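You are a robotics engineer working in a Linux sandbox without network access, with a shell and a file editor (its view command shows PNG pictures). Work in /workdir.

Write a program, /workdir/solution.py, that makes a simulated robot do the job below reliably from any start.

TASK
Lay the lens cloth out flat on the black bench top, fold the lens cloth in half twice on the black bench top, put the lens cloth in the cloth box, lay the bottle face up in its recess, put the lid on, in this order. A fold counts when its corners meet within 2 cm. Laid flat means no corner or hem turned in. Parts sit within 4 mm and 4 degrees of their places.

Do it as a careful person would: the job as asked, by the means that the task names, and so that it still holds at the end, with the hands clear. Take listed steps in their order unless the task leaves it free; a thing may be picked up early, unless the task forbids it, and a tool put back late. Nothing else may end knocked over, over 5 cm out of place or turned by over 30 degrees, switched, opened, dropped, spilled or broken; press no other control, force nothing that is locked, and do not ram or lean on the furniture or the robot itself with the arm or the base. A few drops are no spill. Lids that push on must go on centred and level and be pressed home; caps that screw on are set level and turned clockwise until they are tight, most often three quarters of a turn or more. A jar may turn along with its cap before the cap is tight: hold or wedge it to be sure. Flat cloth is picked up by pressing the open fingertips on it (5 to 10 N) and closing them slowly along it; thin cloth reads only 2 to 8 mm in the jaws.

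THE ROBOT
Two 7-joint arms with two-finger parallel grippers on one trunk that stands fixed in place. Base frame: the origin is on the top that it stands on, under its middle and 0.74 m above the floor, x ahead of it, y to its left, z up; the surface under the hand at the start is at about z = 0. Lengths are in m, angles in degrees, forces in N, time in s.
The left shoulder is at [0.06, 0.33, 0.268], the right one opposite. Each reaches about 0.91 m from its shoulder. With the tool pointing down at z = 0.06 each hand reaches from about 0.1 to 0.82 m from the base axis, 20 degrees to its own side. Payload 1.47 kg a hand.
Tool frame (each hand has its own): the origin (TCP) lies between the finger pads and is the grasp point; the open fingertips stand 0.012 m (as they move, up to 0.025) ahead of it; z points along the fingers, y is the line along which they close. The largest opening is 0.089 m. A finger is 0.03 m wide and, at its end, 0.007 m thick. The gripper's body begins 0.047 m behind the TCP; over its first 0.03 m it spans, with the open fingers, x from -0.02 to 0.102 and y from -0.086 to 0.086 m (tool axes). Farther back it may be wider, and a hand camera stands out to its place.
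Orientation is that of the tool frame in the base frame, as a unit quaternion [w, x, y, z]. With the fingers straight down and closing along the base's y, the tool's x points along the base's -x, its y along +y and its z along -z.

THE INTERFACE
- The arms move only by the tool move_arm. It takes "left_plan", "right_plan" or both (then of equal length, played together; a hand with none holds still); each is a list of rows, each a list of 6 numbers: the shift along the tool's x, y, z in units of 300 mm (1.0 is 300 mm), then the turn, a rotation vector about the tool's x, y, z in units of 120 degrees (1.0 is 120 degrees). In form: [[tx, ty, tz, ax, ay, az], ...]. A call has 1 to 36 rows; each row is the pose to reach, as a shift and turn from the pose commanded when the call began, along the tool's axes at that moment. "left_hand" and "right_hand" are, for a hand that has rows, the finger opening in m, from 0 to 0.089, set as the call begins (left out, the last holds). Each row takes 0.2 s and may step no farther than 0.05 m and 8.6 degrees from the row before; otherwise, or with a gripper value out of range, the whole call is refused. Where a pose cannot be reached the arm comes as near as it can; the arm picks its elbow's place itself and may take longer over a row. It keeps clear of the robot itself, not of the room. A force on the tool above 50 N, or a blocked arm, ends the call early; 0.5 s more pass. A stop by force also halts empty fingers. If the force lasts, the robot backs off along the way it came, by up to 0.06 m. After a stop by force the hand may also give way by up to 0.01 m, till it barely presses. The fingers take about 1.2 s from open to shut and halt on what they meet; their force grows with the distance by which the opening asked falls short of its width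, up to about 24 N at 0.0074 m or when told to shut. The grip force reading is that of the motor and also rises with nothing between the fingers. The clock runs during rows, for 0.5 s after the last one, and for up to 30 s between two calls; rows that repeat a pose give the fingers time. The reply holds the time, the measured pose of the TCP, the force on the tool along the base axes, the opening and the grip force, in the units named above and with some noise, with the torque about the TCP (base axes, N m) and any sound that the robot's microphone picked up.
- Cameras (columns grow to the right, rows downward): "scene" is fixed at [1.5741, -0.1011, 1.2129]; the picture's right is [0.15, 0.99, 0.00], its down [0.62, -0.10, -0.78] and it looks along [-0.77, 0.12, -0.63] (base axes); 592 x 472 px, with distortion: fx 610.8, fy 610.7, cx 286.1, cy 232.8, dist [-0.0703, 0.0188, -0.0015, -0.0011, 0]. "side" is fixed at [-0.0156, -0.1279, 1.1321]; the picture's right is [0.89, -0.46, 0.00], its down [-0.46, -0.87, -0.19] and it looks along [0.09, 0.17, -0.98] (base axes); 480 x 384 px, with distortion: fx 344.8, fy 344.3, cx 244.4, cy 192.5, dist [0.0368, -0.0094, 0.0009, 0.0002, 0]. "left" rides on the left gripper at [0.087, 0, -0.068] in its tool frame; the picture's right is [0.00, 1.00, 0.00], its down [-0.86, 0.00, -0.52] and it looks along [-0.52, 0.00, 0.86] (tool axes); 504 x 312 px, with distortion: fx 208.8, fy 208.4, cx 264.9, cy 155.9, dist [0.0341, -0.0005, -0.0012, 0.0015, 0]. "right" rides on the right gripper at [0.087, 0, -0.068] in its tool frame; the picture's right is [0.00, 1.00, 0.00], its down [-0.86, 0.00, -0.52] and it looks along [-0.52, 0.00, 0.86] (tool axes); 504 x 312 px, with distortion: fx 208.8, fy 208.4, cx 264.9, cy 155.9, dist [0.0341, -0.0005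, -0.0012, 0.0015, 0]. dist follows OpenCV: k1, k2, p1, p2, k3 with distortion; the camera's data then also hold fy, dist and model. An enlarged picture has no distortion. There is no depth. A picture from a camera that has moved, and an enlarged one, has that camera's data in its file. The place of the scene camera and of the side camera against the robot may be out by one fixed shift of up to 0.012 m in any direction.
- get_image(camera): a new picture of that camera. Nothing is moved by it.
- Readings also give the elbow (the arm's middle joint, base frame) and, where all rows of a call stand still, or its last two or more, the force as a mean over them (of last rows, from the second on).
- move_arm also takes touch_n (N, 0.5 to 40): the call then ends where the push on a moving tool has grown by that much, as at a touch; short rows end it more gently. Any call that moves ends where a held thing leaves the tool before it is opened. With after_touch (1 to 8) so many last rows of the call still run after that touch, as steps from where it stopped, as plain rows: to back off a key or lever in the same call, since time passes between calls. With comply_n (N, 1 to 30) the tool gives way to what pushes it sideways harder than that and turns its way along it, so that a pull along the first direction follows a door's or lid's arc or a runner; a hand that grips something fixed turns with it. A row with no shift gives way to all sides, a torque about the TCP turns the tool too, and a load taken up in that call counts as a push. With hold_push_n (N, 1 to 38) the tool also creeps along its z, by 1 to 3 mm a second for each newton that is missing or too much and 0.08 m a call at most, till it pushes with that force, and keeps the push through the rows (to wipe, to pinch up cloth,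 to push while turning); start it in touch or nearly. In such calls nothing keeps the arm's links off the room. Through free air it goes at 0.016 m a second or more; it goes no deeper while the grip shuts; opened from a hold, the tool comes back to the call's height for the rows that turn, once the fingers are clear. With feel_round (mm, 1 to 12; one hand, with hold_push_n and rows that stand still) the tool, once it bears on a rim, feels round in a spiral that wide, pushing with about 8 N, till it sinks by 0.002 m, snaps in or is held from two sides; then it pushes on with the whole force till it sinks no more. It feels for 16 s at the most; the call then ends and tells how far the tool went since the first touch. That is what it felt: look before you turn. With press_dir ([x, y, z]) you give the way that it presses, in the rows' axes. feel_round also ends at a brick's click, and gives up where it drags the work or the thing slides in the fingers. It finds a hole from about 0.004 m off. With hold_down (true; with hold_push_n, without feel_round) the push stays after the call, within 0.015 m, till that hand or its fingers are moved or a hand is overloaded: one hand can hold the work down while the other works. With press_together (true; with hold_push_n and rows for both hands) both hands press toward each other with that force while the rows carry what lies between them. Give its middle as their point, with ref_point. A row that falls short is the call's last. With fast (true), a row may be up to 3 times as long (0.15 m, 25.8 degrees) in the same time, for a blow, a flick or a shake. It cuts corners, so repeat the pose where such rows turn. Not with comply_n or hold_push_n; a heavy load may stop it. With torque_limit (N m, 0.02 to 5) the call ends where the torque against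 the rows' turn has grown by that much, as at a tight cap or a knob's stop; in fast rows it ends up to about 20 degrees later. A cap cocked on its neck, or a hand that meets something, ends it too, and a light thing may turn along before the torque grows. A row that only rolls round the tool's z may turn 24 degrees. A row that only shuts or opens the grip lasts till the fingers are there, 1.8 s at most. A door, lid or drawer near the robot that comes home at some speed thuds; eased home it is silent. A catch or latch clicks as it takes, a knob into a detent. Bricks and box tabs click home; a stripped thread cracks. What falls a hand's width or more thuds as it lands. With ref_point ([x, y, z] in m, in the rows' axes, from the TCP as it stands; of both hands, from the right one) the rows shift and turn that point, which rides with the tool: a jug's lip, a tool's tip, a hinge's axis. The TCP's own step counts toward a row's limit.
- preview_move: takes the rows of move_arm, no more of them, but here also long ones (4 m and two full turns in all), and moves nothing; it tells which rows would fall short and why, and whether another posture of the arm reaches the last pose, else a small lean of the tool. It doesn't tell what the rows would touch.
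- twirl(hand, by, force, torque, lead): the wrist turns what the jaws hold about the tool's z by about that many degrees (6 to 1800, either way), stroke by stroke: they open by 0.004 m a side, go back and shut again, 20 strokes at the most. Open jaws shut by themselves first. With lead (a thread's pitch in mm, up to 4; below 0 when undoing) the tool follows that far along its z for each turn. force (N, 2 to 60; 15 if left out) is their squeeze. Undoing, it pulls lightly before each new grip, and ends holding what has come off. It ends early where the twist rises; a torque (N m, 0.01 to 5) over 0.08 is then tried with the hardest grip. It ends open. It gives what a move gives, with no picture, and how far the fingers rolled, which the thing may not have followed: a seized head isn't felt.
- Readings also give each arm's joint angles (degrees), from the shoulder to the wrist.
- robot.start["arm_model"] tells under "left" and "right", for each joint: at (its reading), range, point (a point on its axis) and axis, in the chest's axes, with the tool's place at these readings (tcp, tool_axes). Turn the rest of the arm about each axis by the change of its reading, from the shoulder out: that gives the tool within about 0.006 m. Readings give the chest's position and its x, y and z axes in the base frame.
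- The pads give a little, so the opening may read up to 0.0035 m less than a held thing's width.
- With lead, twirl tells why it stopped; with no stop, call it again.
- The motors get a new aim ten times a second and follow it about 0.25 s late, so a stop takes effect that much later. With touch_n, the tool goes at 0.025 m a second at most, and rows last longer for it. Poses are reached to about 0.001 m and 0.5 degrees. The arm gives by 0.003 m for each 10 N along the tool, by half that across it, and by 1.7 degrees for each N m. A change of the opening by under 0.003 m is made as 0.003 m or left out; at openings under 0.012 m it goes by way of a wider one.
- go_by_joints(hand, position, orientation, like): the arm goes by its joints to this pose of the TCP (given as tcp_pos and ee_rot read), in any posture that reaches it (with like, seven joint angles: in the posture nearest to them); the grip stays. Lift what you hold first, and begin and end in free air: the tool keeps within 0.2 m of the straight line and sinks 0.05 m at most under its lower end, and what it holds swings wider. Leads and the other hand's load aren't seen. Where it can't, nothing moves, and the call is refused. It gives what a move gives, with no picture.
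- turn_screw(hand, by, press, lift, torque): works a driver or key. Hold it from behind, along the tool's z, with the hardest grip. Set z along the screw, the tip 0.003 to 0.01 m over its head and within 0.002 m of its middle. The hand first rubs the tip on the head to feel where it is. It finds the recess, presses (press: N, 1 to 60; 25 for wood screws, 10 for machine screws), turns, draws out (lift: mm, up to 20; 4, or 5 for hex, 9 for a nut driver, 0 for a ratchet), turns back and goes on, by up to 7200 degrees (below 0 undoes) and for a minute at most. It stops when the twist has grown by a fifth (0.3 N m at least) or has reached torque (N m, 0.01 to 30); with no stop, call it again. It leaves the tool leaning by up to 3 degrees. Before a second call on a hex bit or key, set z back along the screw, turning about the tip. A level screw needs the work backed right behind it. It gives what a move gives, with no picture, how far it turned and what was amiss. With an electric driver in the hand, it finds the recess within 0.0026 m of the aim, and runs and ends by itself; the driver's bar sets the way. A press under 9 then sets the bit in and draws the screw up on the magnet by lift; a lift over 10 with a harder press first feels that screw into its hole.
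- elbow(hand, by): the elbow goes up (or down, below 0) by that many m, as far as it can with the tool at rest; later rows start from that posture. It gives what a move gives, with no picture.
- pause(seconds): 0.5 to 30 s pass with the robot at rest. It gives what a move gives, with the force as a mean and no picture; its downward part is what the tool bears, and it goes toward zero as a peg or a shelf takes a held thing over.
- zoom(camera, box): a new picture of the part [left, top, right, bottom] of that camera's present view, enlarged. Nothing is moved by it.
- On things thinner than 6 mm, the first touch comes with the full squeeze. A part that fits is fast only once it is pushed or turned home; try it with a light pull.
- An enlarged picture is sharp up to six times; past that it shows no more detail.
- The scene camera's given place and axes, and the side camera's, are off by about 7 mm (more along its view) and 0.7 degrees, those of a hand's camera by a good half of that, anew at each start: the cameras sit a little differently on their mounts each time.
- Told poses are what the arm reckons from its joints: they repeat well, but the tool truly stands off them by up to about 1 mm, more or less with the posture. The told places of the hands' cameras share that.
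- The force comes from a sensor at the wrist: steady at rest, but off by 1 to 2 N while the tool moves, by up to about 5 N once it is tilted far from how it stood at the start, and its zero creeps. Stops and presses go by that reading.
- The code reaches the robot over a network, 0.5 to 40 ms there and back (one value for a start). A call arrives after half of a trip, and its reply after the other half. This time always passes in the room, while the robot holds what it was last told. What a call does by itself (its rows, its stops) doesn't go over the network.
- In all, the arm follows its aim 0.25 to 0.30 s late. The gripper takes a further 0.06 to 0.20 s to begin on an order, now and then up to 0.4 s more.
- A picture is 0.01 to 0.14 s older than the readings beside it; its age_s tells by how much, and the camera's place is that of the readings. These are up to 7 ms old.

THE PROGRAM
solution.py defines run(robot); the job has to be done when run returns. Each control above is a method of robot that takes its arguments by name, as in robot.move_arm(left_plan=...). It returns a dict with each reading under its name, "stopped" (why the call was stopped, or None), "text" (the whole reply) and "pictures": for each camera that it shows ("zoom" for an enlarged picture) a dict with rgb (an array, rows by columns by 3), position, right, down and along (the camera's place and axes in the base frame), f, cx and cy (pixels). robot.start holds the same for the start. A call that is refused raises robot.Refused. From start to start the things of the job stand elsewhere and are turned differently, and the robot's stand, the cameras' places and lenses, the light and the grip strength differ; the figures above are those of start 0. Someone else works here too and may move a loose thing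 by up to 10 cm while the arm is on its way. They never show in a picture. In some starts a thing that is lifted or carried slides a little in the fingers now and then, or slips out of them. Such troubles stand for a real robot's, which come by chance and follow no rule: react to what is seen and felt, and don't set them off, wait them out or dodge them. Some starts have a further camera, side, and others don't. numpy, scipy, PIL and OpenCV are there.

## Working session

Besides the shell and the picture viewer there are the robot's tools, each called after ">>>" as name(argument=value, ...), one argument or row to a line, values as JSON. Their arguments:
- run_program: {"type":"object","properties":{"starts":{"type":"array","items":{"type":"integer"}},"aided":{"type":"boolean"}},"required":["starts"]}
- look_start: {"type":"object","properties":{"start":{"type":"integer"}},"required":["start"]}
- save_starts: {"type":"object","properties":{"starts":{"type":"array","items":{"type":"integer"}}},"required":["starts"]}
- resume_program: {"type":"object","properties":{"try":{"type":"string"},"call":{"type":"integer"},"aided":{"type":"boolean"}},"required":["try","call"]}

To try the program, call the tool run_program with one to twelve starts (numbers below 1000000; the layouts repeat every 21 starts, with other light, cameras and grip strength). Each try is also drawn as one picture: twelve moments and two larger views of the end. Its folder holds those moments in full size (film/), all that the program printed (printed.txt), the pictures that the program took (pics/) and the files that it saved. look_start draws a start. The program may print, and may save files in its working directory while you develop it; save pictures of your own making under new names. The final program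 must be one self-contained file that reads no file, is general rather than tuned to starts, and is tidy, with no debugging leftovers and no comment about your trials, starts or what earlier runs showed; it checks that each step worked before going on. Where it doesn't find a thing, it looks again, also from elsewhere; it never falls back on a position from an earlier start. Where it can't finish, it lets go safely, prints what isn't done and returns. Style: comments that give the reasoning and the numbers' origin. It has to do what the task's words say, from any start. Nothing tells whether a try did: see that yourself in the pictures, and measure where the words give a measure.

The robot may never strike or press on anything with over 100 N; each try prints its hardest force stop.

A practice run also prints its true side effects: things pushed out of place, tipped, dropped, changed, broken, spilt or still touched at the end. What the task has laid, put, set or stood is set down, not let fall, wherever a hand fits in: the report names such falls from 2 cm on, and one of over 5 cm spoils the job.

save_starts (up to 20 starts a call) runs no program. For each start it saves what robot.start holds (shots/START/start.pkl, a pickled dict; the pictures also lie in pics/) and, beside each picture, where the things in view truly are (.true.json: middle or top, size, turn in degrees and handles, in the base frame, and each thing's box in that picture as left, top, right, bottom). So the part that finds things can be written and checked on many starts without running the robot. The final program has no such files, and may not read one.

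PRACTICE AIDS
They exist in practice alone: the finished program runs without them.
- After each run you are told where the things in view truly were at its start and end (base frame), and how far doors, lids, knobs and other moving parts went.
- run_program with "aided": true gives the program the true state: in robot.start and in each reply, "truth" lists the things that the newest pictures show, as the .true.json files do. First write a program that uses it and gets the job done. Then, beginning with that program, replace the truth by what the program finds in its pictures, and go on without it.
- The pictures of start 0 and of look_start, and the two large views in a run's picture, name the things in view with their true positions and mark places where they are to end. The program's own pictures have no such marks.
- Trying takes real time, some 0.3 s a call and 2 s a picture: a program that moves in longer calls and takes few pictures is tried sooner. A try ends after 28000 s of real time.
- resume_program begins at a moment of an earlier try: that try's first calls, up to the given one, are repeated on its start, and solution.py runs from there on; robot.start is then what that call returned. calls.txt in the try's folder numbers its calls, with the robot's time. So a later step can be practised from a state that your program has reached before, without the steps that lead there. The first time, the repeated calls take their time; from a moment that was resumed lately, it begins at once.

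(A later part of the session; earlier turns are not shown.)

```bash
cd /workdir && cat mk.sh && wc -l src/*.py dev/*.py && cat src/10_geometry.py src/20_arm.py
```

```text
#!/bin/bash
cat src/*.py > solution.py
[ -n "$1" ] && cat dev/devlog.py $1 >> solution.py
python3 -c "import ast;ast.parse(open('solution.py').read())"
   83 src/10_geometry.py
  319 src/20_arm.py
  281 src/30_sight.py
   66 src/40_cloth.py
  282 src/50_job.py
   55 dev/base0.py
  113 dev/base1.py
  151 dev/base2.py
   57 dev/common.py
   53 dev/devlog.py
   61 dev/exp.py
   57 dev/exp2.py
   12 dev/exp3.py
   18 dev/exp4.py
   15 dev/exp5.py
   32 dev/fake.py
   22 dev/k2.py
   43 dev/kin.py
   16 dev/mont.py
   17 dev/off.py
    9 dev/t1.py
   52 dev/vis0.py
 1814 total
import copy
from collections import namedtuple
from itertools import permutations

import cv2
import numpy as np
from scipy.ndimage import gaussian_filter1d, minimum_filter1d
from scipy.optimize import least_squares
from scipy.spatial.transform import Rotation as Rot

HANDS = ("left", "right")
SIDE = {"left": 1, "right": -1}


class Trouble(Exception):
    """A step did not go as meant; the caller looks again and starts it anew."""


class Slip(Trouble):
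    """A held thing has left the fingers."""


# ----------------------------------------------------------------- geometry
def unit(v):
    v = np.asarray(v, float)
    return v / max(np.linalg.norm(v), 1e-12)


def dist(a, b):
    return float(np.linalg.norm(np.subtract(a, b)))


def towards(deg):
    return np.array([np.cos(np.radians(deg)), np.sin(np.radians(deg))])


def bearing(v):
    return float(np.degrees(np.arctan2(v[1], v[0])))


def wrap(deg, period=360):
    return (deg + period / 2) % period - period / 2


def left_of(v):
    return np.array([-v[1], v[0]])


def other(hand):
    return "left" if hand == "right" else "right"


def pose(xy, z, yaw=0.0, lean=(0.0, 0.0)):
    """A hand pose [x, y, z, yaw, lean x, lean y]. The fingers point down, the camera
    (tool +x) stands out towards yaw, and the wrist leans by |lean| degrees along lean.
    Unlike quaternions these numbers can be blended without crossing the wrist's stop."""
    return np.array([xy[0], xy[1], z, yaw, lean[0], lean[1]], float)


def tilts(leans):
    """The rotation that makes an upright hand lean so; for one lean or an array of them."""
    return Rot.from_rotvec(leans @ np.array([[0, 1, 0], [-1, 0, 0]]), degrees=True)


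def rotation(q):
    return tilts(q[4:]) * Rot.from_euler("xz", [180, q[3]], degrees=True)


def pose_of(position, rot):
    up = -rot.apply([0, 0, 1])
    lean = unit(up[:2]) * np.degrees(np.arctan2(np.hypot(up[0], up[1]), up[2]))
    upright = tilts(-lean) * rot
    return np.r_[position, bearing(upright.apply([1, 0, 0])), lean]


def raised(q, z):
    return np.r_[q[:2], z, q[3:]]


def shifted(q, by):
    return np.r_[q[:2] + by, q[2:]]


# --------------------------------------------------------------------- arms
# The wall stands right behind the bench, whose back edge is at x = -0.18; the robot's
# pole stands on the origin.
WALL_X = -0.17
POLE_RADIUS = 0.04
ARM_GAP = 0.012
# The hand as balls (x, y, z, radius in the tool frame): fingers, linkage, body, wrist, camera.
HAND_BALLS = np.array([[0, 0, 0, .03], [0, .04, -.055, .035], [0, -.04, -.055, .035],
                       [0, 0, -.10, .058], [0, 0, -.17, .048], [0, 0, -.247, .052],
                       [.087, 0, -.068, .028]])
CAMERA = np.array([0.087, 0, -0.068])  # the hand camera in the tool frame, and its right, down, along
CAMERA_AXES = np.array([[0, 1, 0], [-0.857, 0, -0.516], [-0.516, 0, 0.857]])
# How far the upper arm may lean back, in degrees. The first that clears the wall is used.
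BACK_LIMITS = (28, 20, 40, 12, 4)
LEANS = np.array([(x, y) for x in range(-42, 43, 3) for y in range(-42, 43, 3) if np.hypot(x, y) <= 42], float)
PARK = {h: pose((0.42, 0.45 * SIDE[h]), 0.26) for h in HANDS}


def touch_height(q, opening):
    """The TCP's height at which the lowest corner of a fingertip meets the bench."""
    corners = [[x, y * (opening / 2 + 0.005), 0.026] for x in (-0.012, 0.012) for y in (-1, 1)]
    return -rotation(q).apply(corners)[:, 2].min()


def gap_between(a, b):
    """The least gap between two sets of balls."""
    return (np.linalg.norm(a[:, None, :3] - b[None, :, :3], axis=2) - a[:, None, 3] - b[None, :, 3]).min()


class Arm:
    """One arm's kinematics. The controller keeps the arms neither off the wall nor safely
    off each other, so every move is played through on this model first."""

    def __init__(self, hand, model, chest):
        self.hand = hand
        self.at = np.array(model["at"])
        self.limits = np.array(model["range"])
        self.points = np.array(model["point"]) + chest
        self.axes = np.array([unit(a) for a in model["axis"]])
        self.tcp = np.array(model["tcp"]) + chest
        self.tool = np.array(model["tool_axes"]).T
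        self.shoulder = self.points[0]
        self.upper = dist(self.points[3], self.points[1])
        self.fore = dist(self.points[4], self.points[3])
        self.hand_length = (self.tcp - self.points[5]) @ self.tool[:, 2]
        self.wrist_offset = dist(self.tcp - self.hand_length * self.tool[:, 2], self.points[5])
        # the elbow joint sits beside the upper arm's axis, by this angle
        self.elbow_skew = np.degrees(np.arctan2(dist(self.points[3], self.points[2]),
                                                dist(self.points[2], self.points[1])))

    def forward(self, joints):
        turns = Rot.from_rotvec(self.axes * np.radians(joints - self.at)[:, None]).as_matrix()
        rot, shift, points, axes = np.eye(3), np.zeros(3), [], []
        for point, axis, turn in zip(self.points, self.axes, turns):
            points.append(rot @ point + shift)
            axes.append(rot @ axis)
            shift = shift + rot @ (point - turn @ point)
            rot = rot @ turn
        return rot @ self.tcp + shift, rot @ self.tool, np.array(points), np.array(axes)

    def follow(self, joints, q):
        """The joints after a short step to q: the controller takes the least joint motion."""
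        goal = rotation(q).as_matrix()
        for _ in range(3):
            tcp, rot, points, axes = self.forward(joints)
            miss = np.r_[q[:3] - tcp, Rot.from_matrix(goal @ rot.T).as_rotvec()]
            jac = np.vstack([np.cross(axes, tcp - points).T, axes.T])
            joints = joints + np.degrees(jac.T @ np.linalg.solve(jac @ jac.T + 1e-5 * np.eye(6), miss))
        return joints

    def posture(self, q):
        """The joints for q with the elbow up and the wrist unwound."""
        joints = np.array([-SIDE[self.hand] * self.heading(q), -10, 0, 115, 0, 70, 0])
        tcp, rot = self.forward(joints)[:2]
        start, goal = pose_of(tcp, Rot.from_matrix(rot)), np.r_[q[:3], self.yaw_near(q, q[3]), q[4:]]
        start[3] = self.yaw_near(start, start[3])
        for t in np.linspace(0.2, 1, 5):
            joints = self.follow(joints, start + (goal - start) * t)
        return joints

    def balls(self, joints):
        """Column, upper arm, elbow housings, forearm and hand, as balls."""
        tcp, rot, points, axes = self.forward(joints)
        top, elbow, wrist = points[2], points[3], points[4]
        arm = ([np.r_[self.shoulder - [0, 0, z], .07] for z in (0, .08, .16, .24)]
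               + [np.r_[self.shoulder + (top - self.shoulder) * t, .06] for t in (.33, .67, 1)]
               + [np.r_[elbow + side * axes[3], .055] for side in (-.06, .06)]
               + [np.r_[elbow + (wrist - elbow) * t, .06] for t in (.2, .4, .6, .8, 1)])
        return np.vstack([arm, np.c_[tcp + HAND_BALLS[:, :3] @ rot.T, HAND_BALLS[:, 3]]])

    def room(self, joints):
        """The arm's gap to the wall and the pole, and the hand's to the arm's own column."""
        balls = self.balls(joints)
        gaps = np.minimum(balls[:, 0] - WALL_X, np.hypot(balls[:, 0], balls[:, 1]) - POLE_RADIUS) - balls[:, 3]
        return min(gaps.min(), gap_between(balls[:4], balls[-len(HAND_BALLS):]))

    def heading(self, xy):
        return bearing(np.asarray(xy)[:2] - self.shoulder[:2])

    def radius(self, xy):
        return dist(np.asarray(xy)[:2], self.shoulder[:2])

    def yaw_near(self, xy, yaw, period=360):
        """The wrist is at mid-range with the camera pointing away from the shoulder."""
        return self.heading(xy) + wrap(yaw - self.heading(xy), period)

    def strain(self, tcp, leans, back_limit=BACK_LIMITS[0]):
        """How far the arm is from an easy posture with each of these leans (0: easy): it must
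        be neither stretched, nor folded shut (the elbow's stop is at a span of 0.134), nor
        lean far back, unless it faces sideways, where the wall is not behind it."""
        up = tilts(leans).apply([0, 0, 1])
        flange = tcp + self.hand_length * up - self.shoulder
        out = flange * [1, 1, 0]
        across = out - np.sum(up * out, axis=1)[:, None] * up
        wrist = flange - self.wrist_offset * across / np.linalg.norm(across, axis=1)[:, None]
        span = np.linalg.norm(wrist, axis=1)
        ahead = np.sum(wrist * out, axis=1) / np.linalg.norm(out, axis=1)
        opening = np.arccos(np.clip((self.upper ** 2 + span ** 2 - self.fore ** 2) / (2 * self.upper * span), -1, 1))
        back = np.degrees(np.arctan2(wrist[:, 2], ahead) + opening) - 90 + self.elbow_skew
        back -= 0.5 * np.maximum(np.abs(np.degrees(np.arctan2(out[:, 1], out[:, 0]))) - 40, 0)
        return (np.maximum(span - (self.upper + self.fore - 0.022), 0) + np.maximum(0.146 - span, 0)
                + np.maximum(back - back_limit, 0) * 0.005)

    def eased(self, q, back_limit=BACK_LIMITS[0]):
        """q with the least further lean, to or from the shoulder, that makes it an easy pose."""
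        extra = np.array(sorted(np.arange(-50, 50.5, 0.5), key=abs))
        leans = q[4:] + extra[:, None] * towards(self.heading(q))
        return np.r_[q[:4], leans[np.argmin(self.strain(q[:3], leans, back_limit))]]


class Arms:
    """Checked motion of both arms."""

    def __init__(self, robot):
        self.robot = robot
        self.now = robot.start
        chest = np.array(robot.start["chest position"])
        self.arm = {h: Arm(h, robot.start["arm_model"][h], chest) for h in HANDS}

    def frame(self, hand):
        w, x, y, z = self.now[hand + "_ee_rot"]
        return np.array(self.now[hand + "_tcp_pos"]), Rot.from_quat([x, y, z, w])

    def at(self, hand):
        q = pose_of(*self.frame(hand))
        q[3] = self.arm[hand].yaw_near(q, q[3])
        return q

    def joints(self, hand):
        return np.array(self.now[hand + "_joint angles"], float)

    def opening(self, hand):
        return self.now[hand + "_gripper_width"]

    def _rows(self, ways, step, turn, back_limit):
        """Poses, one per row, along the straight ways of one or both hands, in step."""
        fine = {h: [self.at(h)] for h in ways}
        for leg in zip(*ways.values()):
            goals = {h: np.r_[q[:3], self.arm[h].yaw_near(q, q[3]), q[4:]] for h, q in zip(ways, leg)}
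            starts = {h: fine[h][-1] for h in ways}
            count = max(max(dist(goals[h][:3], starts[h][:3]) / step, dist(goals[h][3:], starts[h][3:]) / turn)
                        for h in ways)
            count = max(1, int(np.ceil(count)))
            for h in ways:
                fine[h] += [starts[h] + (goals[h] - starts[h]) * (i + 1) / count for i in range(count)]
        if back_limit is None:
            return {h: fine[h][1:] for h in ways}
        fine = {h: fine[h][:1] + [self.arm[h].eased(q, back_limit) for q in fine[h][1:]] for h in ways}
        rows = {h: [] for h in ways}
        for i in range(1, len(next(iter(fine.values())))):
            parts = max(1, int(np.ceil(max(dist(fine[h][i][3:], fine[h][i - 1][3:]) for h in ways) / turn - 1e-6)))
            for h in ways:
                rows[h] += [fine[h][i - 1] + (fine[h][i] - fine[h][i - 1]) * (k + 1) / parts for k in range(parts)]
        return rows

    def gap(self, joints):
        """The gap between the arms with these joints; an arm that is not named stays as it is."""
        return gap_between(*(self.arm[h].balls(joints[h] if h in joints else self.joints(h)) for h in HANDS))

    def _objection(self, course):
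        """What speaks against this course ({hand: joints} for each moment), or None. A move out
        of a tight place is fine as long as it makes nothing worse."""
        least_gap = min(ARM_GAP, self.gap({}) - 0.002)
        least_room = {h: min(0, self.arm[h].room(self.joints(h)) - 0.003) for h in HANDS}
        for joints in course:
            for h, angles in joints.items():
                arm = self.arm[h]
                if (angles < arm.limits[:, 0] - 3).any() or (angles > arm.limits[:, 1] + 3).any():
                    return f"the {h} arm cannot reach that way"
                if arm.room(angles) < least_room[h]:
                    return f"the {h} arm has no room that way"
            if self.gap(joints) < least_gap:
                return "the arms would meet"
        return None

    def _course(self, rows):
        joints = {h: self.joints(h) for h in rows}
        for row in zip(*rows.values()):
            joints = {h: self.arm[h].follow(joints[h], q) for h, q in zip(rows, row)}
            yield joints

    def _play(self, rows, options):
        plans = {}
        for h in rows:
            origin, rot = self.frame(h)
            plans[h + "_plan"] = [[*(rot.inv().apply(q[:3] - origin) / 0.3),
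                                   *((rot.inv() * rotation(q)).as_rotvec(degrees=True) / 120)] for q in rows[h]]
        self.now = self.robot.move_arm(**plans, **options)
        stopped = self.now["stopped"]
        if stopped and "held thing" in stopped:
            raise Slip(stopped)
        if stopped and "as much as was asked" not in stopped:
            raise Trouble(stopped)
        if not stopped and "out of reach" in self.now["text"]:
            for h in rows:
                if dist(self.at(h)[:3], rows[h][-1][:3]) > 0.008:
                    raise Trouble(f"the {h} hand fell short of its goal")
        return bool(stopped)

    def move(self, ways, grip=None, step=0.045, fast=False, exact=False, rest=0, **options):
        """Moves the hands through their waypoints ({hand: pose or list of poses}).
        exact: no lean is added to spare the arm. rest: so many further rows stand still at the
        end. Returns whether a touch that was asked for ended the move."""
        ways = {h: np.atleast_2d(way) for h, way in ways.items()}
        # a row may step 0.05 m and 8.6 degrees, a fast row three times that
        step, turn = (0.10, 20) if fast else (step, 7.5)
        for back_limit in (None,) if exact else BACK_LIMITS:
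            rows = self._rows(ways, step, turn, back_limit)
            objection = self._objection(self._course(rows))
            if objection is None:
                break
        else:
            raise Trouble(objection)
        rows = {h: r + r[-1:] * rest for h, r in rows.items()}
        if fast:
            options["fast"] = True
        if grip is not None:
            options.update({h + "_hand": grip for h in ways})
        for first in range(0, len(next(iter(rows.values()))), 36):
            if self._play({h: r[first:first + 36] for h, r in rows.items()}, options):
                return True
        return False

    def grip(self, hands, opening, **options):
        self.move({h: self.at(h) for h in hands}, grip=opening, exact=True, **options)

    def rise(self, hands, z, **options):
        if any(self.at(h)[2] < z - 0.003 for h in hands):
            self.move({h: raised(self.at(h), max(z, self.at(h)[2])) for h in hands}, **options)

    def hop(self, hand, q):
        """Takes a free hand to q by its joints. That swings it round its shoulder, and undoes the
        drift of elbow and wrist that straight moves bring. If the direct way is barred, it goes by
        way of a pose farther out."""
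        self.rise([hand], 0.10, fast=True)
        arm, goal = self.arm[hand], self.arm[hand].posture(q)
        detours = [pose(arm.shoulder[:2] + 0.36 * towards(heading), z, heading)
                   for heading in sorted((-65, -35, 0, 35, 65), key=lambda h: abs(h - arm.heading(q))) for z in (0.16, 0.3)]
        objection = None
        for way in [[]] + [[detour] for detour in detours]:
            stops = [self.joints(hand)] + [arm.posture(via) for via in way] + [goal]
            course = np.vstack([np.linspace(a, b, 2 + int(np.abs(b - a).max() / 8))[1:] for a, b in zip(stops, stops[1:])])
            if min(arm.forward(joints)[0][2] for joints in course) < min(q[2], 0.10) - 0.015:
                continue
            objection = self._objection({hand: joints} for joints in course)
            if objection is None:
                objection = self._by_joints(hand, way + [q], stops[1:])
            if objection is None:
                return
        raise Trouble(objection or f"the {hand} hand would sweep the bench")

    def _by_joints(self, hand, way, postures):
        """Returns the controller's objection, if it has one."""
        for q, joints in zip(way, postures):
            x, y, z, w = rotation(q).as_quat()
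            try:
                self.now = self.robot.go_by_joints(hand=hand, position=list(q[:3]), orientation=[w, x, y, z], like=list(joints))
            except self.robot.Refused as refusal:
                return str(refusal)
            if self.now["stopped"]:
                raise Trouble(self.now["stopped"])
        return None

    def park(self, *hands):
        for hand in hands:
            if dist(self.at(hand)[:3], PARK[hand][:3]) > 0.02:
                self.hop(hand, PARK[hand])

    def _cheapest(self, hand, poses, costs):
        """The cheapest of these poses that is easy for the arm and leaves it room."""
        arm = self.arm[hand]
        easy = np.flatnonzero(arm.strain(poses[:, :3], poses[:, 4:]) == 0)
        for i in easy[np.argsort(costs[easy])][:300]:
            joints = arm.posture(poses[i])
            if arm.room(joints) > 0.012 and self.gap({hand: joints}) > ARM_GAP + 0.008:
                return poses[i]
        raise Trouble(f"the {hand} hand has no room at {np.round(poses[:, :2].mean(axis=0), 2)}")

    def grasp_pose(self, hand, xy, z, yaw):
        """A pose for closing the fingers there. If the hand has to lean, it does so mainly about
        the line of closing, so that both fingertips stay at one height."""
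        poses = np.array([pose(xy, z, self.arm[hand].yaw_near(xy, yaw), lean) for lean in LEANS])
        return self._cheapest(hand, poses, np.hypot(LEANS @ towards(yaw), 4 * LEANS @ towards(yaw + 90)))

    def view_pose(self, hand, xy, height, yaws):
        """A pose whose camera, at that height, looks steeply down at xy. The fingers fill the
        picture's lower part, so xy is put 9 degrees above its middle: 22 off the tool's axis."""
        poses, costs = [], []
        leans = LEANS[(LEANS % 6 == 0).all(axis=1)]
        for rank, yaw in enumerate(yaws):
            rots = tilts(leans) * rotation(pose(xy, 0, yaw))
            rays = rots.apply([-np.sin(np.radians(22)), 0, np.cos(np.radians(22))])
            tcps = np.r_[xy, 0] + rays * height / rays[:, 2:] - rots.apply(CAMERA)
            slant = np.degrees(np.arccos(-rays[:, 2]))
            poses.append(np.c_[tcps, np.full(len(leans), yaw), leans][slant < 55])
            costs.append((slant + 0.7 * np.linalg.norm(leans, axis=1) + 4 * rank)[slant < 55])
        return self._cheapest(hand, np.vstack(poses), np.concatenate(costs))
```

```bash
cd /workdir && cat src/30_sight.py src/40_cloth.py
```

```text
# -------------------------------------------------------------------- sight
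# The colour tests compare channels with each other, so they hold in any light.
def is_yellow(r, g, b):
    return (np.minimum(r, g) - b > 0.3 * np.maximum(r, g) + 6) & (g > 0.68 * r) & (g < 1.25 * r)


def is_blue(r, g, b):
    return (b - r > 0.24 * b + 5) & (b > 1.02 * g) & (g > r)


def is_green(r, g, b):
    return (g - r > 0.14 * g + 6) & (g > 1.03 * b)


class View:
    """An undistorted picture and the place it was taken from."""

    def __init__(self, picture, cast=1.0):
        self.rgb = cv2.GaussianBlur((picture["rgb"] / cast).astype(np.float32), (0, 0), 0.8)
        self.position = np.array(picture["position"])
        self.axes = np.array([picture["right"], picture["down"], picture["along"]])
        self.f, self.middle = picture["f"], np.array([picture["cx"], picture["cy"]])
        # where a thing's outline is not its own: along the frame, and at the fingers
        self.blind = np.ones(self.rgb.shape[:2], np.uint8)
        self.blind[3:-3, 3:-3] = 0

    def remounted(self, error):
        """This view with the camera shifted and turned (m, rad, along its own axes)."""
        view = copy.copy(self)
        view.position = self.position + error[:3] @ self.axes
        view.axes = Rot.from_rotvec(error[3:]).as_matrix().T @ self.axes
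        return view

    def pixels(self, points):
        rays = (np.asarray(points) - self.position) @ self.axes.T
        return self.middle + self.f * rays[..., :2] / np.maximum(rays[..., 2:], 1e-3)

    def on_plane(self, pixels, z):
        rays = np.c_[(pixels - self.middle) / self.f, np.ones(len(pixels))] @ self.axes
        return self.position[:2] + rays[:, :2] * (z - self.position[2]) / np.minimum(rays[:, 2:], -0.05)

    def colours(self, pixels):
        pixels = pixels.astype(np.float32)
        return cv2.remap(self.rgb, pixels[..., 0], pixels[..., 1], cv2.INTER_LINEAR, borderMode=cv2.BORDER_REPLICATE)

    def sample(self, frame, along, across, z):
        """The colours, as (r, g, b), on a grid of points given in a thing's frame."""
        u, v = np.meshgrid(along, across, indexing="ij")
        xy = frame[:2] + u[..., None] * towards(frame[2]) + v[..., None] * towards(frame[2] + 90)
        return np.moveaxis(self.colours(self.pixels(np.dstack([xy, np.full(u.shape, z)]))), 2, 0)

    def patches(self, colour, z, least):
        """The patches of that colour with at least that area at the height z, largest first, as
        (area, outline in pixels, which of these pixels are truly the patch's edge)."""
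        mask = colour(*np.moveaxis(self.rgb, 2, 0)).astype(np.uint8)
        found = []
        for contour in cv2.findContours(mask, cv2.RETR_EXTERNAL, cv2.CHAIN_APPROX_NONE)[0]:
            edge = contour[:, 0]
            area = cv2.contourArea(self.on_plane(edge, z).astype(np.float32))
            if area >= least and len(edge) >= 12:
                found.append((area, self._sharpened(edge), self.blind[edge[:, 1], edge[:, 0]] == 0))
        return sorted(found, key=lambda patch: -patch[0])

    def _sharpened(self, edge):
        """Moves each pixel of an outline across it, to where the colour changes fastest."""
        normals = (np.roll(edge, -3, axis=0) - np.roll(edge, 3, axis=0))[:, ::-1] * [1, -1]
        normals = normals / np.maximum(np.linalg.norm(normals, axis=1, keepdims=True), 1)
        steps = np.arange(-3, 3.1, 0.5)
        profiles = self.colours(edge[:, None] + steps[:, None] * normals[:, None])
        weights = np.sum(np.diff(profiles, axis=1) ** 2, axis=2) ** 2 + 1e-6
        return edge + normals * (weights @ (steps[1:] - 0.25) / weights.sum(axis=1))[:, None]


def outside(points, frame, length, width, rounding=0.0):
    """How far points lie outside a rectangle with that frame (x, y, yaw); below 0 inside."""
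    local = np.abs((points - frame[:2]) @ np.c_[towards(frame[2]), towards(frame[2] + 90)])
    over = local - np.array([length, width]) / 2 + rounding
    return np.linalg.norm(np.maximum(over, 0), axis=1) + np.minimum(over.max(axis=1), 0) - rounding


class Thing:
    """A rigid thing. It is found by a coloured part that is an upright rectangular block.
    A frame is (x, y, yaw), with yaw along the length."""
    name = colour = length = width = bottom = top = None
    rounding = 0.0
    close_up = 0.35  # the camera's height for a measurement

    def misses(self, view, edge, frame, lift=0.0):
        """By how much the rays through these edge pixels miss the block's outline."""
        return np.min([outside(view.on_plane(edge, z + lift), frame, self.length, self.width, self.rounding)
                       for z in np.linspace(self.bottom, self.top, 3)], axis=0)

    def _fit(self, view, edge, lift):
        middle, _, yaw = cv2.minAreaRect(view.on_plane(edge, self.top + lift).astype(np.float32))
        fits = []
        for turn in (0, 90):
            frame = np.r_[middle, yaw + turn]
            for scale in (0.05 * self.width, 0.015 * self.width):
                fit = least_squares(lambda f: self.misses(view, edge, f, lift), frame,
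                                    loss="cauchy", f_scale=scale, x_scale=[0.001, 0.001, 0.5])
                frame = fit.x
            fits.append(fit)
        return min(fits, key=lambda f: f.cost)

    def spot(self, view, lift=0.0):
        """The thing's frame and its edge pixels, or None if the view does not show it. It
        stands that much above the bench."""
        size = self.length * self.width
        for area, edge, true in view.patches(self.colour, self.top + lift, 0.35 * size):
            # a block's outline is convex: dents in it come from glare, or from things in front
            hull = cv2.convexHull(edge.astype(np.float32))
            true = true & [cv2.pointPolygonTest(hull, tuple(pixel), True) < 3 for pixel in edge]
            if area < 2 * size and true.mean() > 0.3:
                edge = edge[true][::1 + true.sum() // 300]
                fit = self._fit(view, edge, lift)
                if np.mean(np.abs(fit.fun) < 0.04 * self.width + 0.002) > 0.65:
                    frame = self.recognise(view, fit.x, lift)
                    if frame is not None:
                        return frame, edge
        return None

    def recognise(self, view, block, lift):
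        """The thing's frame, given its block's, or None if that block is something else."""
        raise NotImplementedError


# The kit's sizes are as measured on it.
class Box(Thing):
    """Its yaw points from the bottle's end, which holds dark foam, to the cloth's end."""
    name, colour = "box", staticmethod(is_blue)
    length, width, bottom, top, rounding = 0.28, 0.21, 0.0, 0.05, 0.005

    def recognise(self, view, block, lift):
        for frame in (block, block + [0, 0, 180]):
            r, g, b = view.sample(frame, np.linspace(-0.11, -0.08, 5), [-0.08, -0.07, 0.07, 0.08], 0.02)
            if np.mean(~is_blue(r, g, b) & ~is_yellow(r, g, b)) > 0.5:
                return np.r_[frame[:2], wrap(frame[2])]
        return None


class Lid(Thing):
    """A plate on a low lip, with a dark knob in its middle."""
    name, colour = "lid", staticmethod(is_blue)
    length, width, bottom, top = 0.284, 0.214, 0.008, 0.012

    def recognise(self, view, block, lift):
        knob = is_blue(*view.sample(block, [-0.004, 0.004], [-0.004, 0.004], 0.034 + lift))
        plate = is_blue(*view.sample(block, [-0.1, -0.08, 0.08, 0.1], [-0.07, 0.07], self.top + lift))
        return block if knob.mean() < 0.5 and plate.mean() > 0.7 else None


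class Bottle(Thing):
    """Found by its green label. Its yaw points to the cap."""
    name, colour = "bottle", staticmethod(is_green)
    length, width, bottom, top = 0.050, 0.022, 0.028, 0.028
    close_up = 0.24
    label_offset = 0.016  # from the label's middle to the bottle's

    def recognise(self, view, block, lift):
        z = self.top + lift
        rim = view.sample(block, [-0.031, 0.031], [-0.006, 0.006], z)
        if np.median(rim[0]) < 1.3 * view.sample(block, [-0.022, 0.022], [-0.009, 0.009], z)[0].mean():
            return None  # no white body round it

        def cap_ahead(frame):
            # The label reads towards the cap, and its lower line is the longer one. Also the
            # cap is darker than the bench.
            ends = np.r_[np.linspace(-0.02, -0.013, 8), np.linspace(0.013, 0.02, 8)]
            line = view.sample(frame, ends, np.linspace(-0.006, -0.002, 5), z)[0].mean()
            cap = view.sample(frame, np.linspace(0.048, 0.064, 5), np.linspace(-0.008, 0.008, 5), 0.02 + lift).mean()
            return np.log(line + 1) - 0.3 * np.log(cap + 1)

        frame = max((block, block + [0, 0, 180]), key=cap_ahead)
        return np.r_[frame[:2] + self.label_offset * towards(frame[2]), wrap(frame[2])]


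BOX, LID, BOTTLE = Box(), Lid(), Bottle()
# Where the hands look when they search; each view shows some 0.3 m round its place.
SEARCH = {"left": [(0.3, 0.36), (0.3, 0.05), (0.25, 0.58), (0.15, 0.1)],
          "right": [(0.3, -0.36), (0.17, -0.13), (0.17, -0.54), (0.35, 0.0)]}


class Eyes:
    """Takes pictures with the hands' cameras and corrects for how these truly sit."""

    def __init__(self, arms):
        self.arms = arms
        self.lens = {h: arms.robot.get_image(camera=h)["pictures"][h] for h in HANDS}
        self.cast = {h: self._cast(self.lens[h]["rgb"]) for h in HANDS}
        self.error = {h: np.zeros(6) for h in HANDS}

    @staticmethod
    def _cast(rgb):
        """The camera's colour cast, from the bench top, which is the commonest dark grey."""
        pixels = rgb.reshape(-1, 3).astype(float)
        light = pixels.max(axis=1)
        grey = np.median(pixels[(light > 35) & (light < 130) & (np.ptp(pixels, axis=1) < 0.25 * light)], axis=0)
        return grey / grey.mean() * [1.015, 1, 0.985]  # the bench itself is slightly bluish

    def snap(self, hand, point=None, radius=None):
        """A picture, enlarged to the ball of that radius round the point if one is given."""
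        lens = self.lens[hand]
        size = np.array(lens["rgb"].shape[1::-1])
        tcp, rot = self.arms.frame(hand)
        box = np.r_[0, 0, size]
        if point is not None:
            ray = CAMERA_AXES @ (rot.inv().apply(point - tcp) - CAMERA)
            middle = np.clip([lens["cx"], lens["cy"]] + lens["f"] * ray[:2] / ray[2], 0, size)
            half = max(lens["f"] * radius / ray[2], 20)
            box = np.r_[np.maximum(middle - half, 0), np.minimum(middle + half, size)]
        picture = self.arms.robot.zoom(camera=hand, box=[int(v) for v in box])["pictures"]["zoom"]
        view = View(picture, self.cast[hand]).remounted(self.error[hand])
        gap = self.arms.opening(hand) / 2
        tip = 0.028 - 0.28 * gap  # the fingers draw back as they open
        for side in (-1, 1):
            corners = [[x, side * (gap + y), z] for x in (-0.019, 0.019)
                       for y, z in ((-0.004, tip), (0.012, tip), (-0.004, -0.04), (0.04, -0.04))]
            hull = cv2.convexHull(view.pixels(tcp + rot.apply(corners)).astype(np.int32))
            cv2.fillConvexPoly(view.blind, hull, 1)
        return view

    def look(self, hand, xy, height, radius=None, yaw=None):
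        """Brings the hand's camera over xy and takes a picture."""
        arms = self.arms
        yaws = arms.arm[hand].heading(xy) + np.array([0, -45, 45, -90, 90]) if yaw is None else [yaw]
        q = arms.view_pose(hand, xy, height, yaws)
        if dist(arms.at(hand), q) > 0.01:
            arms.hop(hand, q)
        if arms.opening(hand) < 0.085:
            arms.grip([hand], 0.089)
        return self.snap(hand, None if radius is None else np.r_[xy, 0], radius)

    def find(self, hand, thing, guess=None, lift=0.0):
        """The thing's frame, measured from close by. Where it is not at the guess, the hand
        looks over its part of the bench from several places."""
        for place in [None] + SEARCH[hand]:
            try:
                if place is not None:
                    seen = thing.spot(self.look(hand, np.array(place), 0.42, 0.3), lift)
                    guess = None if seen is None else seen[0]
                for _ in range(3 if guess is not None else 0):
                    seen = thing.spot(self.look(hand, guess[:2], thing.close_up + lift, 0.55 * thing.length + 0.06), lift)
                    if seen is None:
                        break
                    if dist(seen[0][:2], guess[:2]) < 0.03:
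                        return seen[0]
                    guess = seen[0]
            except Trouble as trouble:
                print(f"looking for the {thing.name}: {trouble}")
        raise Trouble(f"the {thing.name} is not to be seen")

    def calibrate(self, hand, thing, frame):
        """Each camera sits some 4 mm and half a degree off its told place. A thing of known size,
        seen from three sides, shows by how much: only the true mount makes the views agree."""
        heading = np.clip(self.arms.arm[hand].heading(frame), -30, 30)
        self.error[hand] = np.zeros(6)
        sights = []
        for turn, height in ((-75, 0.35), (0, 0.30), (75, 0.35)):
            view = self.look(hand, frame[:2], height, 0.21, heading + turn)
            seen = thing.spot(view)
            if seen is None:
                raise Trouble(f"the {thing.name} was not seen from all sides")
            sights.append((view, seen[1]))

        def misses(x):
            return np.concatenate([thing.misses(view.remounted(x[:6]), edge, x[6:]) for view, edge in sights])

        def costs(x, scale):
            # stray pixels saturate; all edges together count as 30 readings good to 0.5 mm
            edges = scale * np.arctan(misses(x) / scale)
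            return np.r_[edges / 0.0005 * np.sqrt(30 / len(edges)), x[:3] / 0.004, x[3:6] / np.radians(0.4)]

        x = np.r_[np.zeros(6), frame]
        for scale in (0.005, 0.001):
            x = least_squares(costs, x, args=(scale,), x_scale=[.001] * 3 + [.003] * 3 + [.001, .001, .5]).x
        if np.mean(np.abs(misses(x)) < 0.002) < 0.8:
            raise Trouble(f"the views of the {thing.name} disagree")
        self.error[hand] = x[:6]
        return x[6:]


# -------------------------------------------------------------------- cloth
CLOTH = 0.30  # the length of a hem


class Outline:
    """The cloth's outline on the bench, anticlockwise, with a point for each millimetre.
    Folds inside it hardly show, so all judgements go by the outline alone."""

    def __init__(self, view, z=0.002):
        patches = view.patches(is_yellow, z, 0.0006)
        if not patches:
            raise Trouble("the cloth is not in view")
        self.area, edge, true = patches[0]
        ring = view.on_plane(edge, z)
        if cv2.contourArea(ring.astype(np.float32), True) < 0:
            ring, true = ring[::-1], true[::-1]
        ring = gaussian_filter1d(ring, 1, axis=0, mode="wrap")
        way = np.r_[0, np.cumsum(np.linalg.norm(np.roll(ring, -1, axis=0) - ring, axis=1))][:-1]
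        marks = np.arange(0, way[-1], 0.001)
        self.points = np.c_[np.interp(marks, way, ring[:, 0]), np.interp(marks, way, ring[:, 1])]
        self.true = np.interp(marks, way, true) > 0.5
        self.middle = (self.points.min(axis=0) + self.points.max(axis=0)) / 2
        self.share = self.area / CLOTH ** 2

    def bends(self, reach=25):
        """For each point the inner angle and its bisector, judged over so many mm to each side."""
        back, on = (np.roll(self.points, k, axis=0) - self.points for k in (reach, -reach))
        onward = np.degrees(np.arctan2(on[:, 1], on[:, 0]))
        angles = (np.degrees(np.arctan2(back[:, 1], back[:, 0])) - onward) % 360
        return angles, wrap(onward + angles / 2)

    def tip(self, index):
        angles, inward = self.bends()
        return Tip(self.points[index], inward[index], angles[index])

    def farthest(self, direction, near=None):
        """The tip that reaches farthest that way, of the whole outline or within 4 cm of near."""
        reach = self.points @ towards(direction) - ~self.true
        if near is not None:
            reach -= np.linalg.norm(self.points - near, axis=1) > 0.04
        return self.tip(int(np.argmax(reach)))

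    def tips(self, widest=135):
        """The outline's tips, in order."""
        angles = self.bends()[0]
        sharpest = minimum_filter1d(angles, 61, mode="wrap")
        return [self.tip(i) for i in np.flatnonzero((angles == sharpest) & (angles < widest) & self.true)]

    def fit(self, length, width):
        """The frame of the rectangle of that size that fits best, how far the outline strays from
        it, and how far the rectangle's corners lie from the outline."""
        middle, (a, b), yaw = cv2.minAreaRect(self.points.astype(np.float32))
        fit = least_squares(lambda f: outside(self.points[self.true][::3], f, length, width),
                            np.r_[middle, yaw + 90 * (a < b)], loss="soft_l1", f_scale=0.003, x_scale=[.001, .001, .5])
        gaps = [np.linalg.norm(self.points - corner, axis=1).min() for corner in corners_of(fit.x, length, width)]
        return fit.x, np.abs(fit.fun).max(), np.array(gaps)


Tip = namedtuple("Tip", "xy inward angle")


def corners_of(frame, length, width):
    along, across = towards(frame[2]) * length / 2, towards(frame[2] + 90) * width / 2
    return frame[:2] + np.array([along + across, -along + across, -along - across, along - across])
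```

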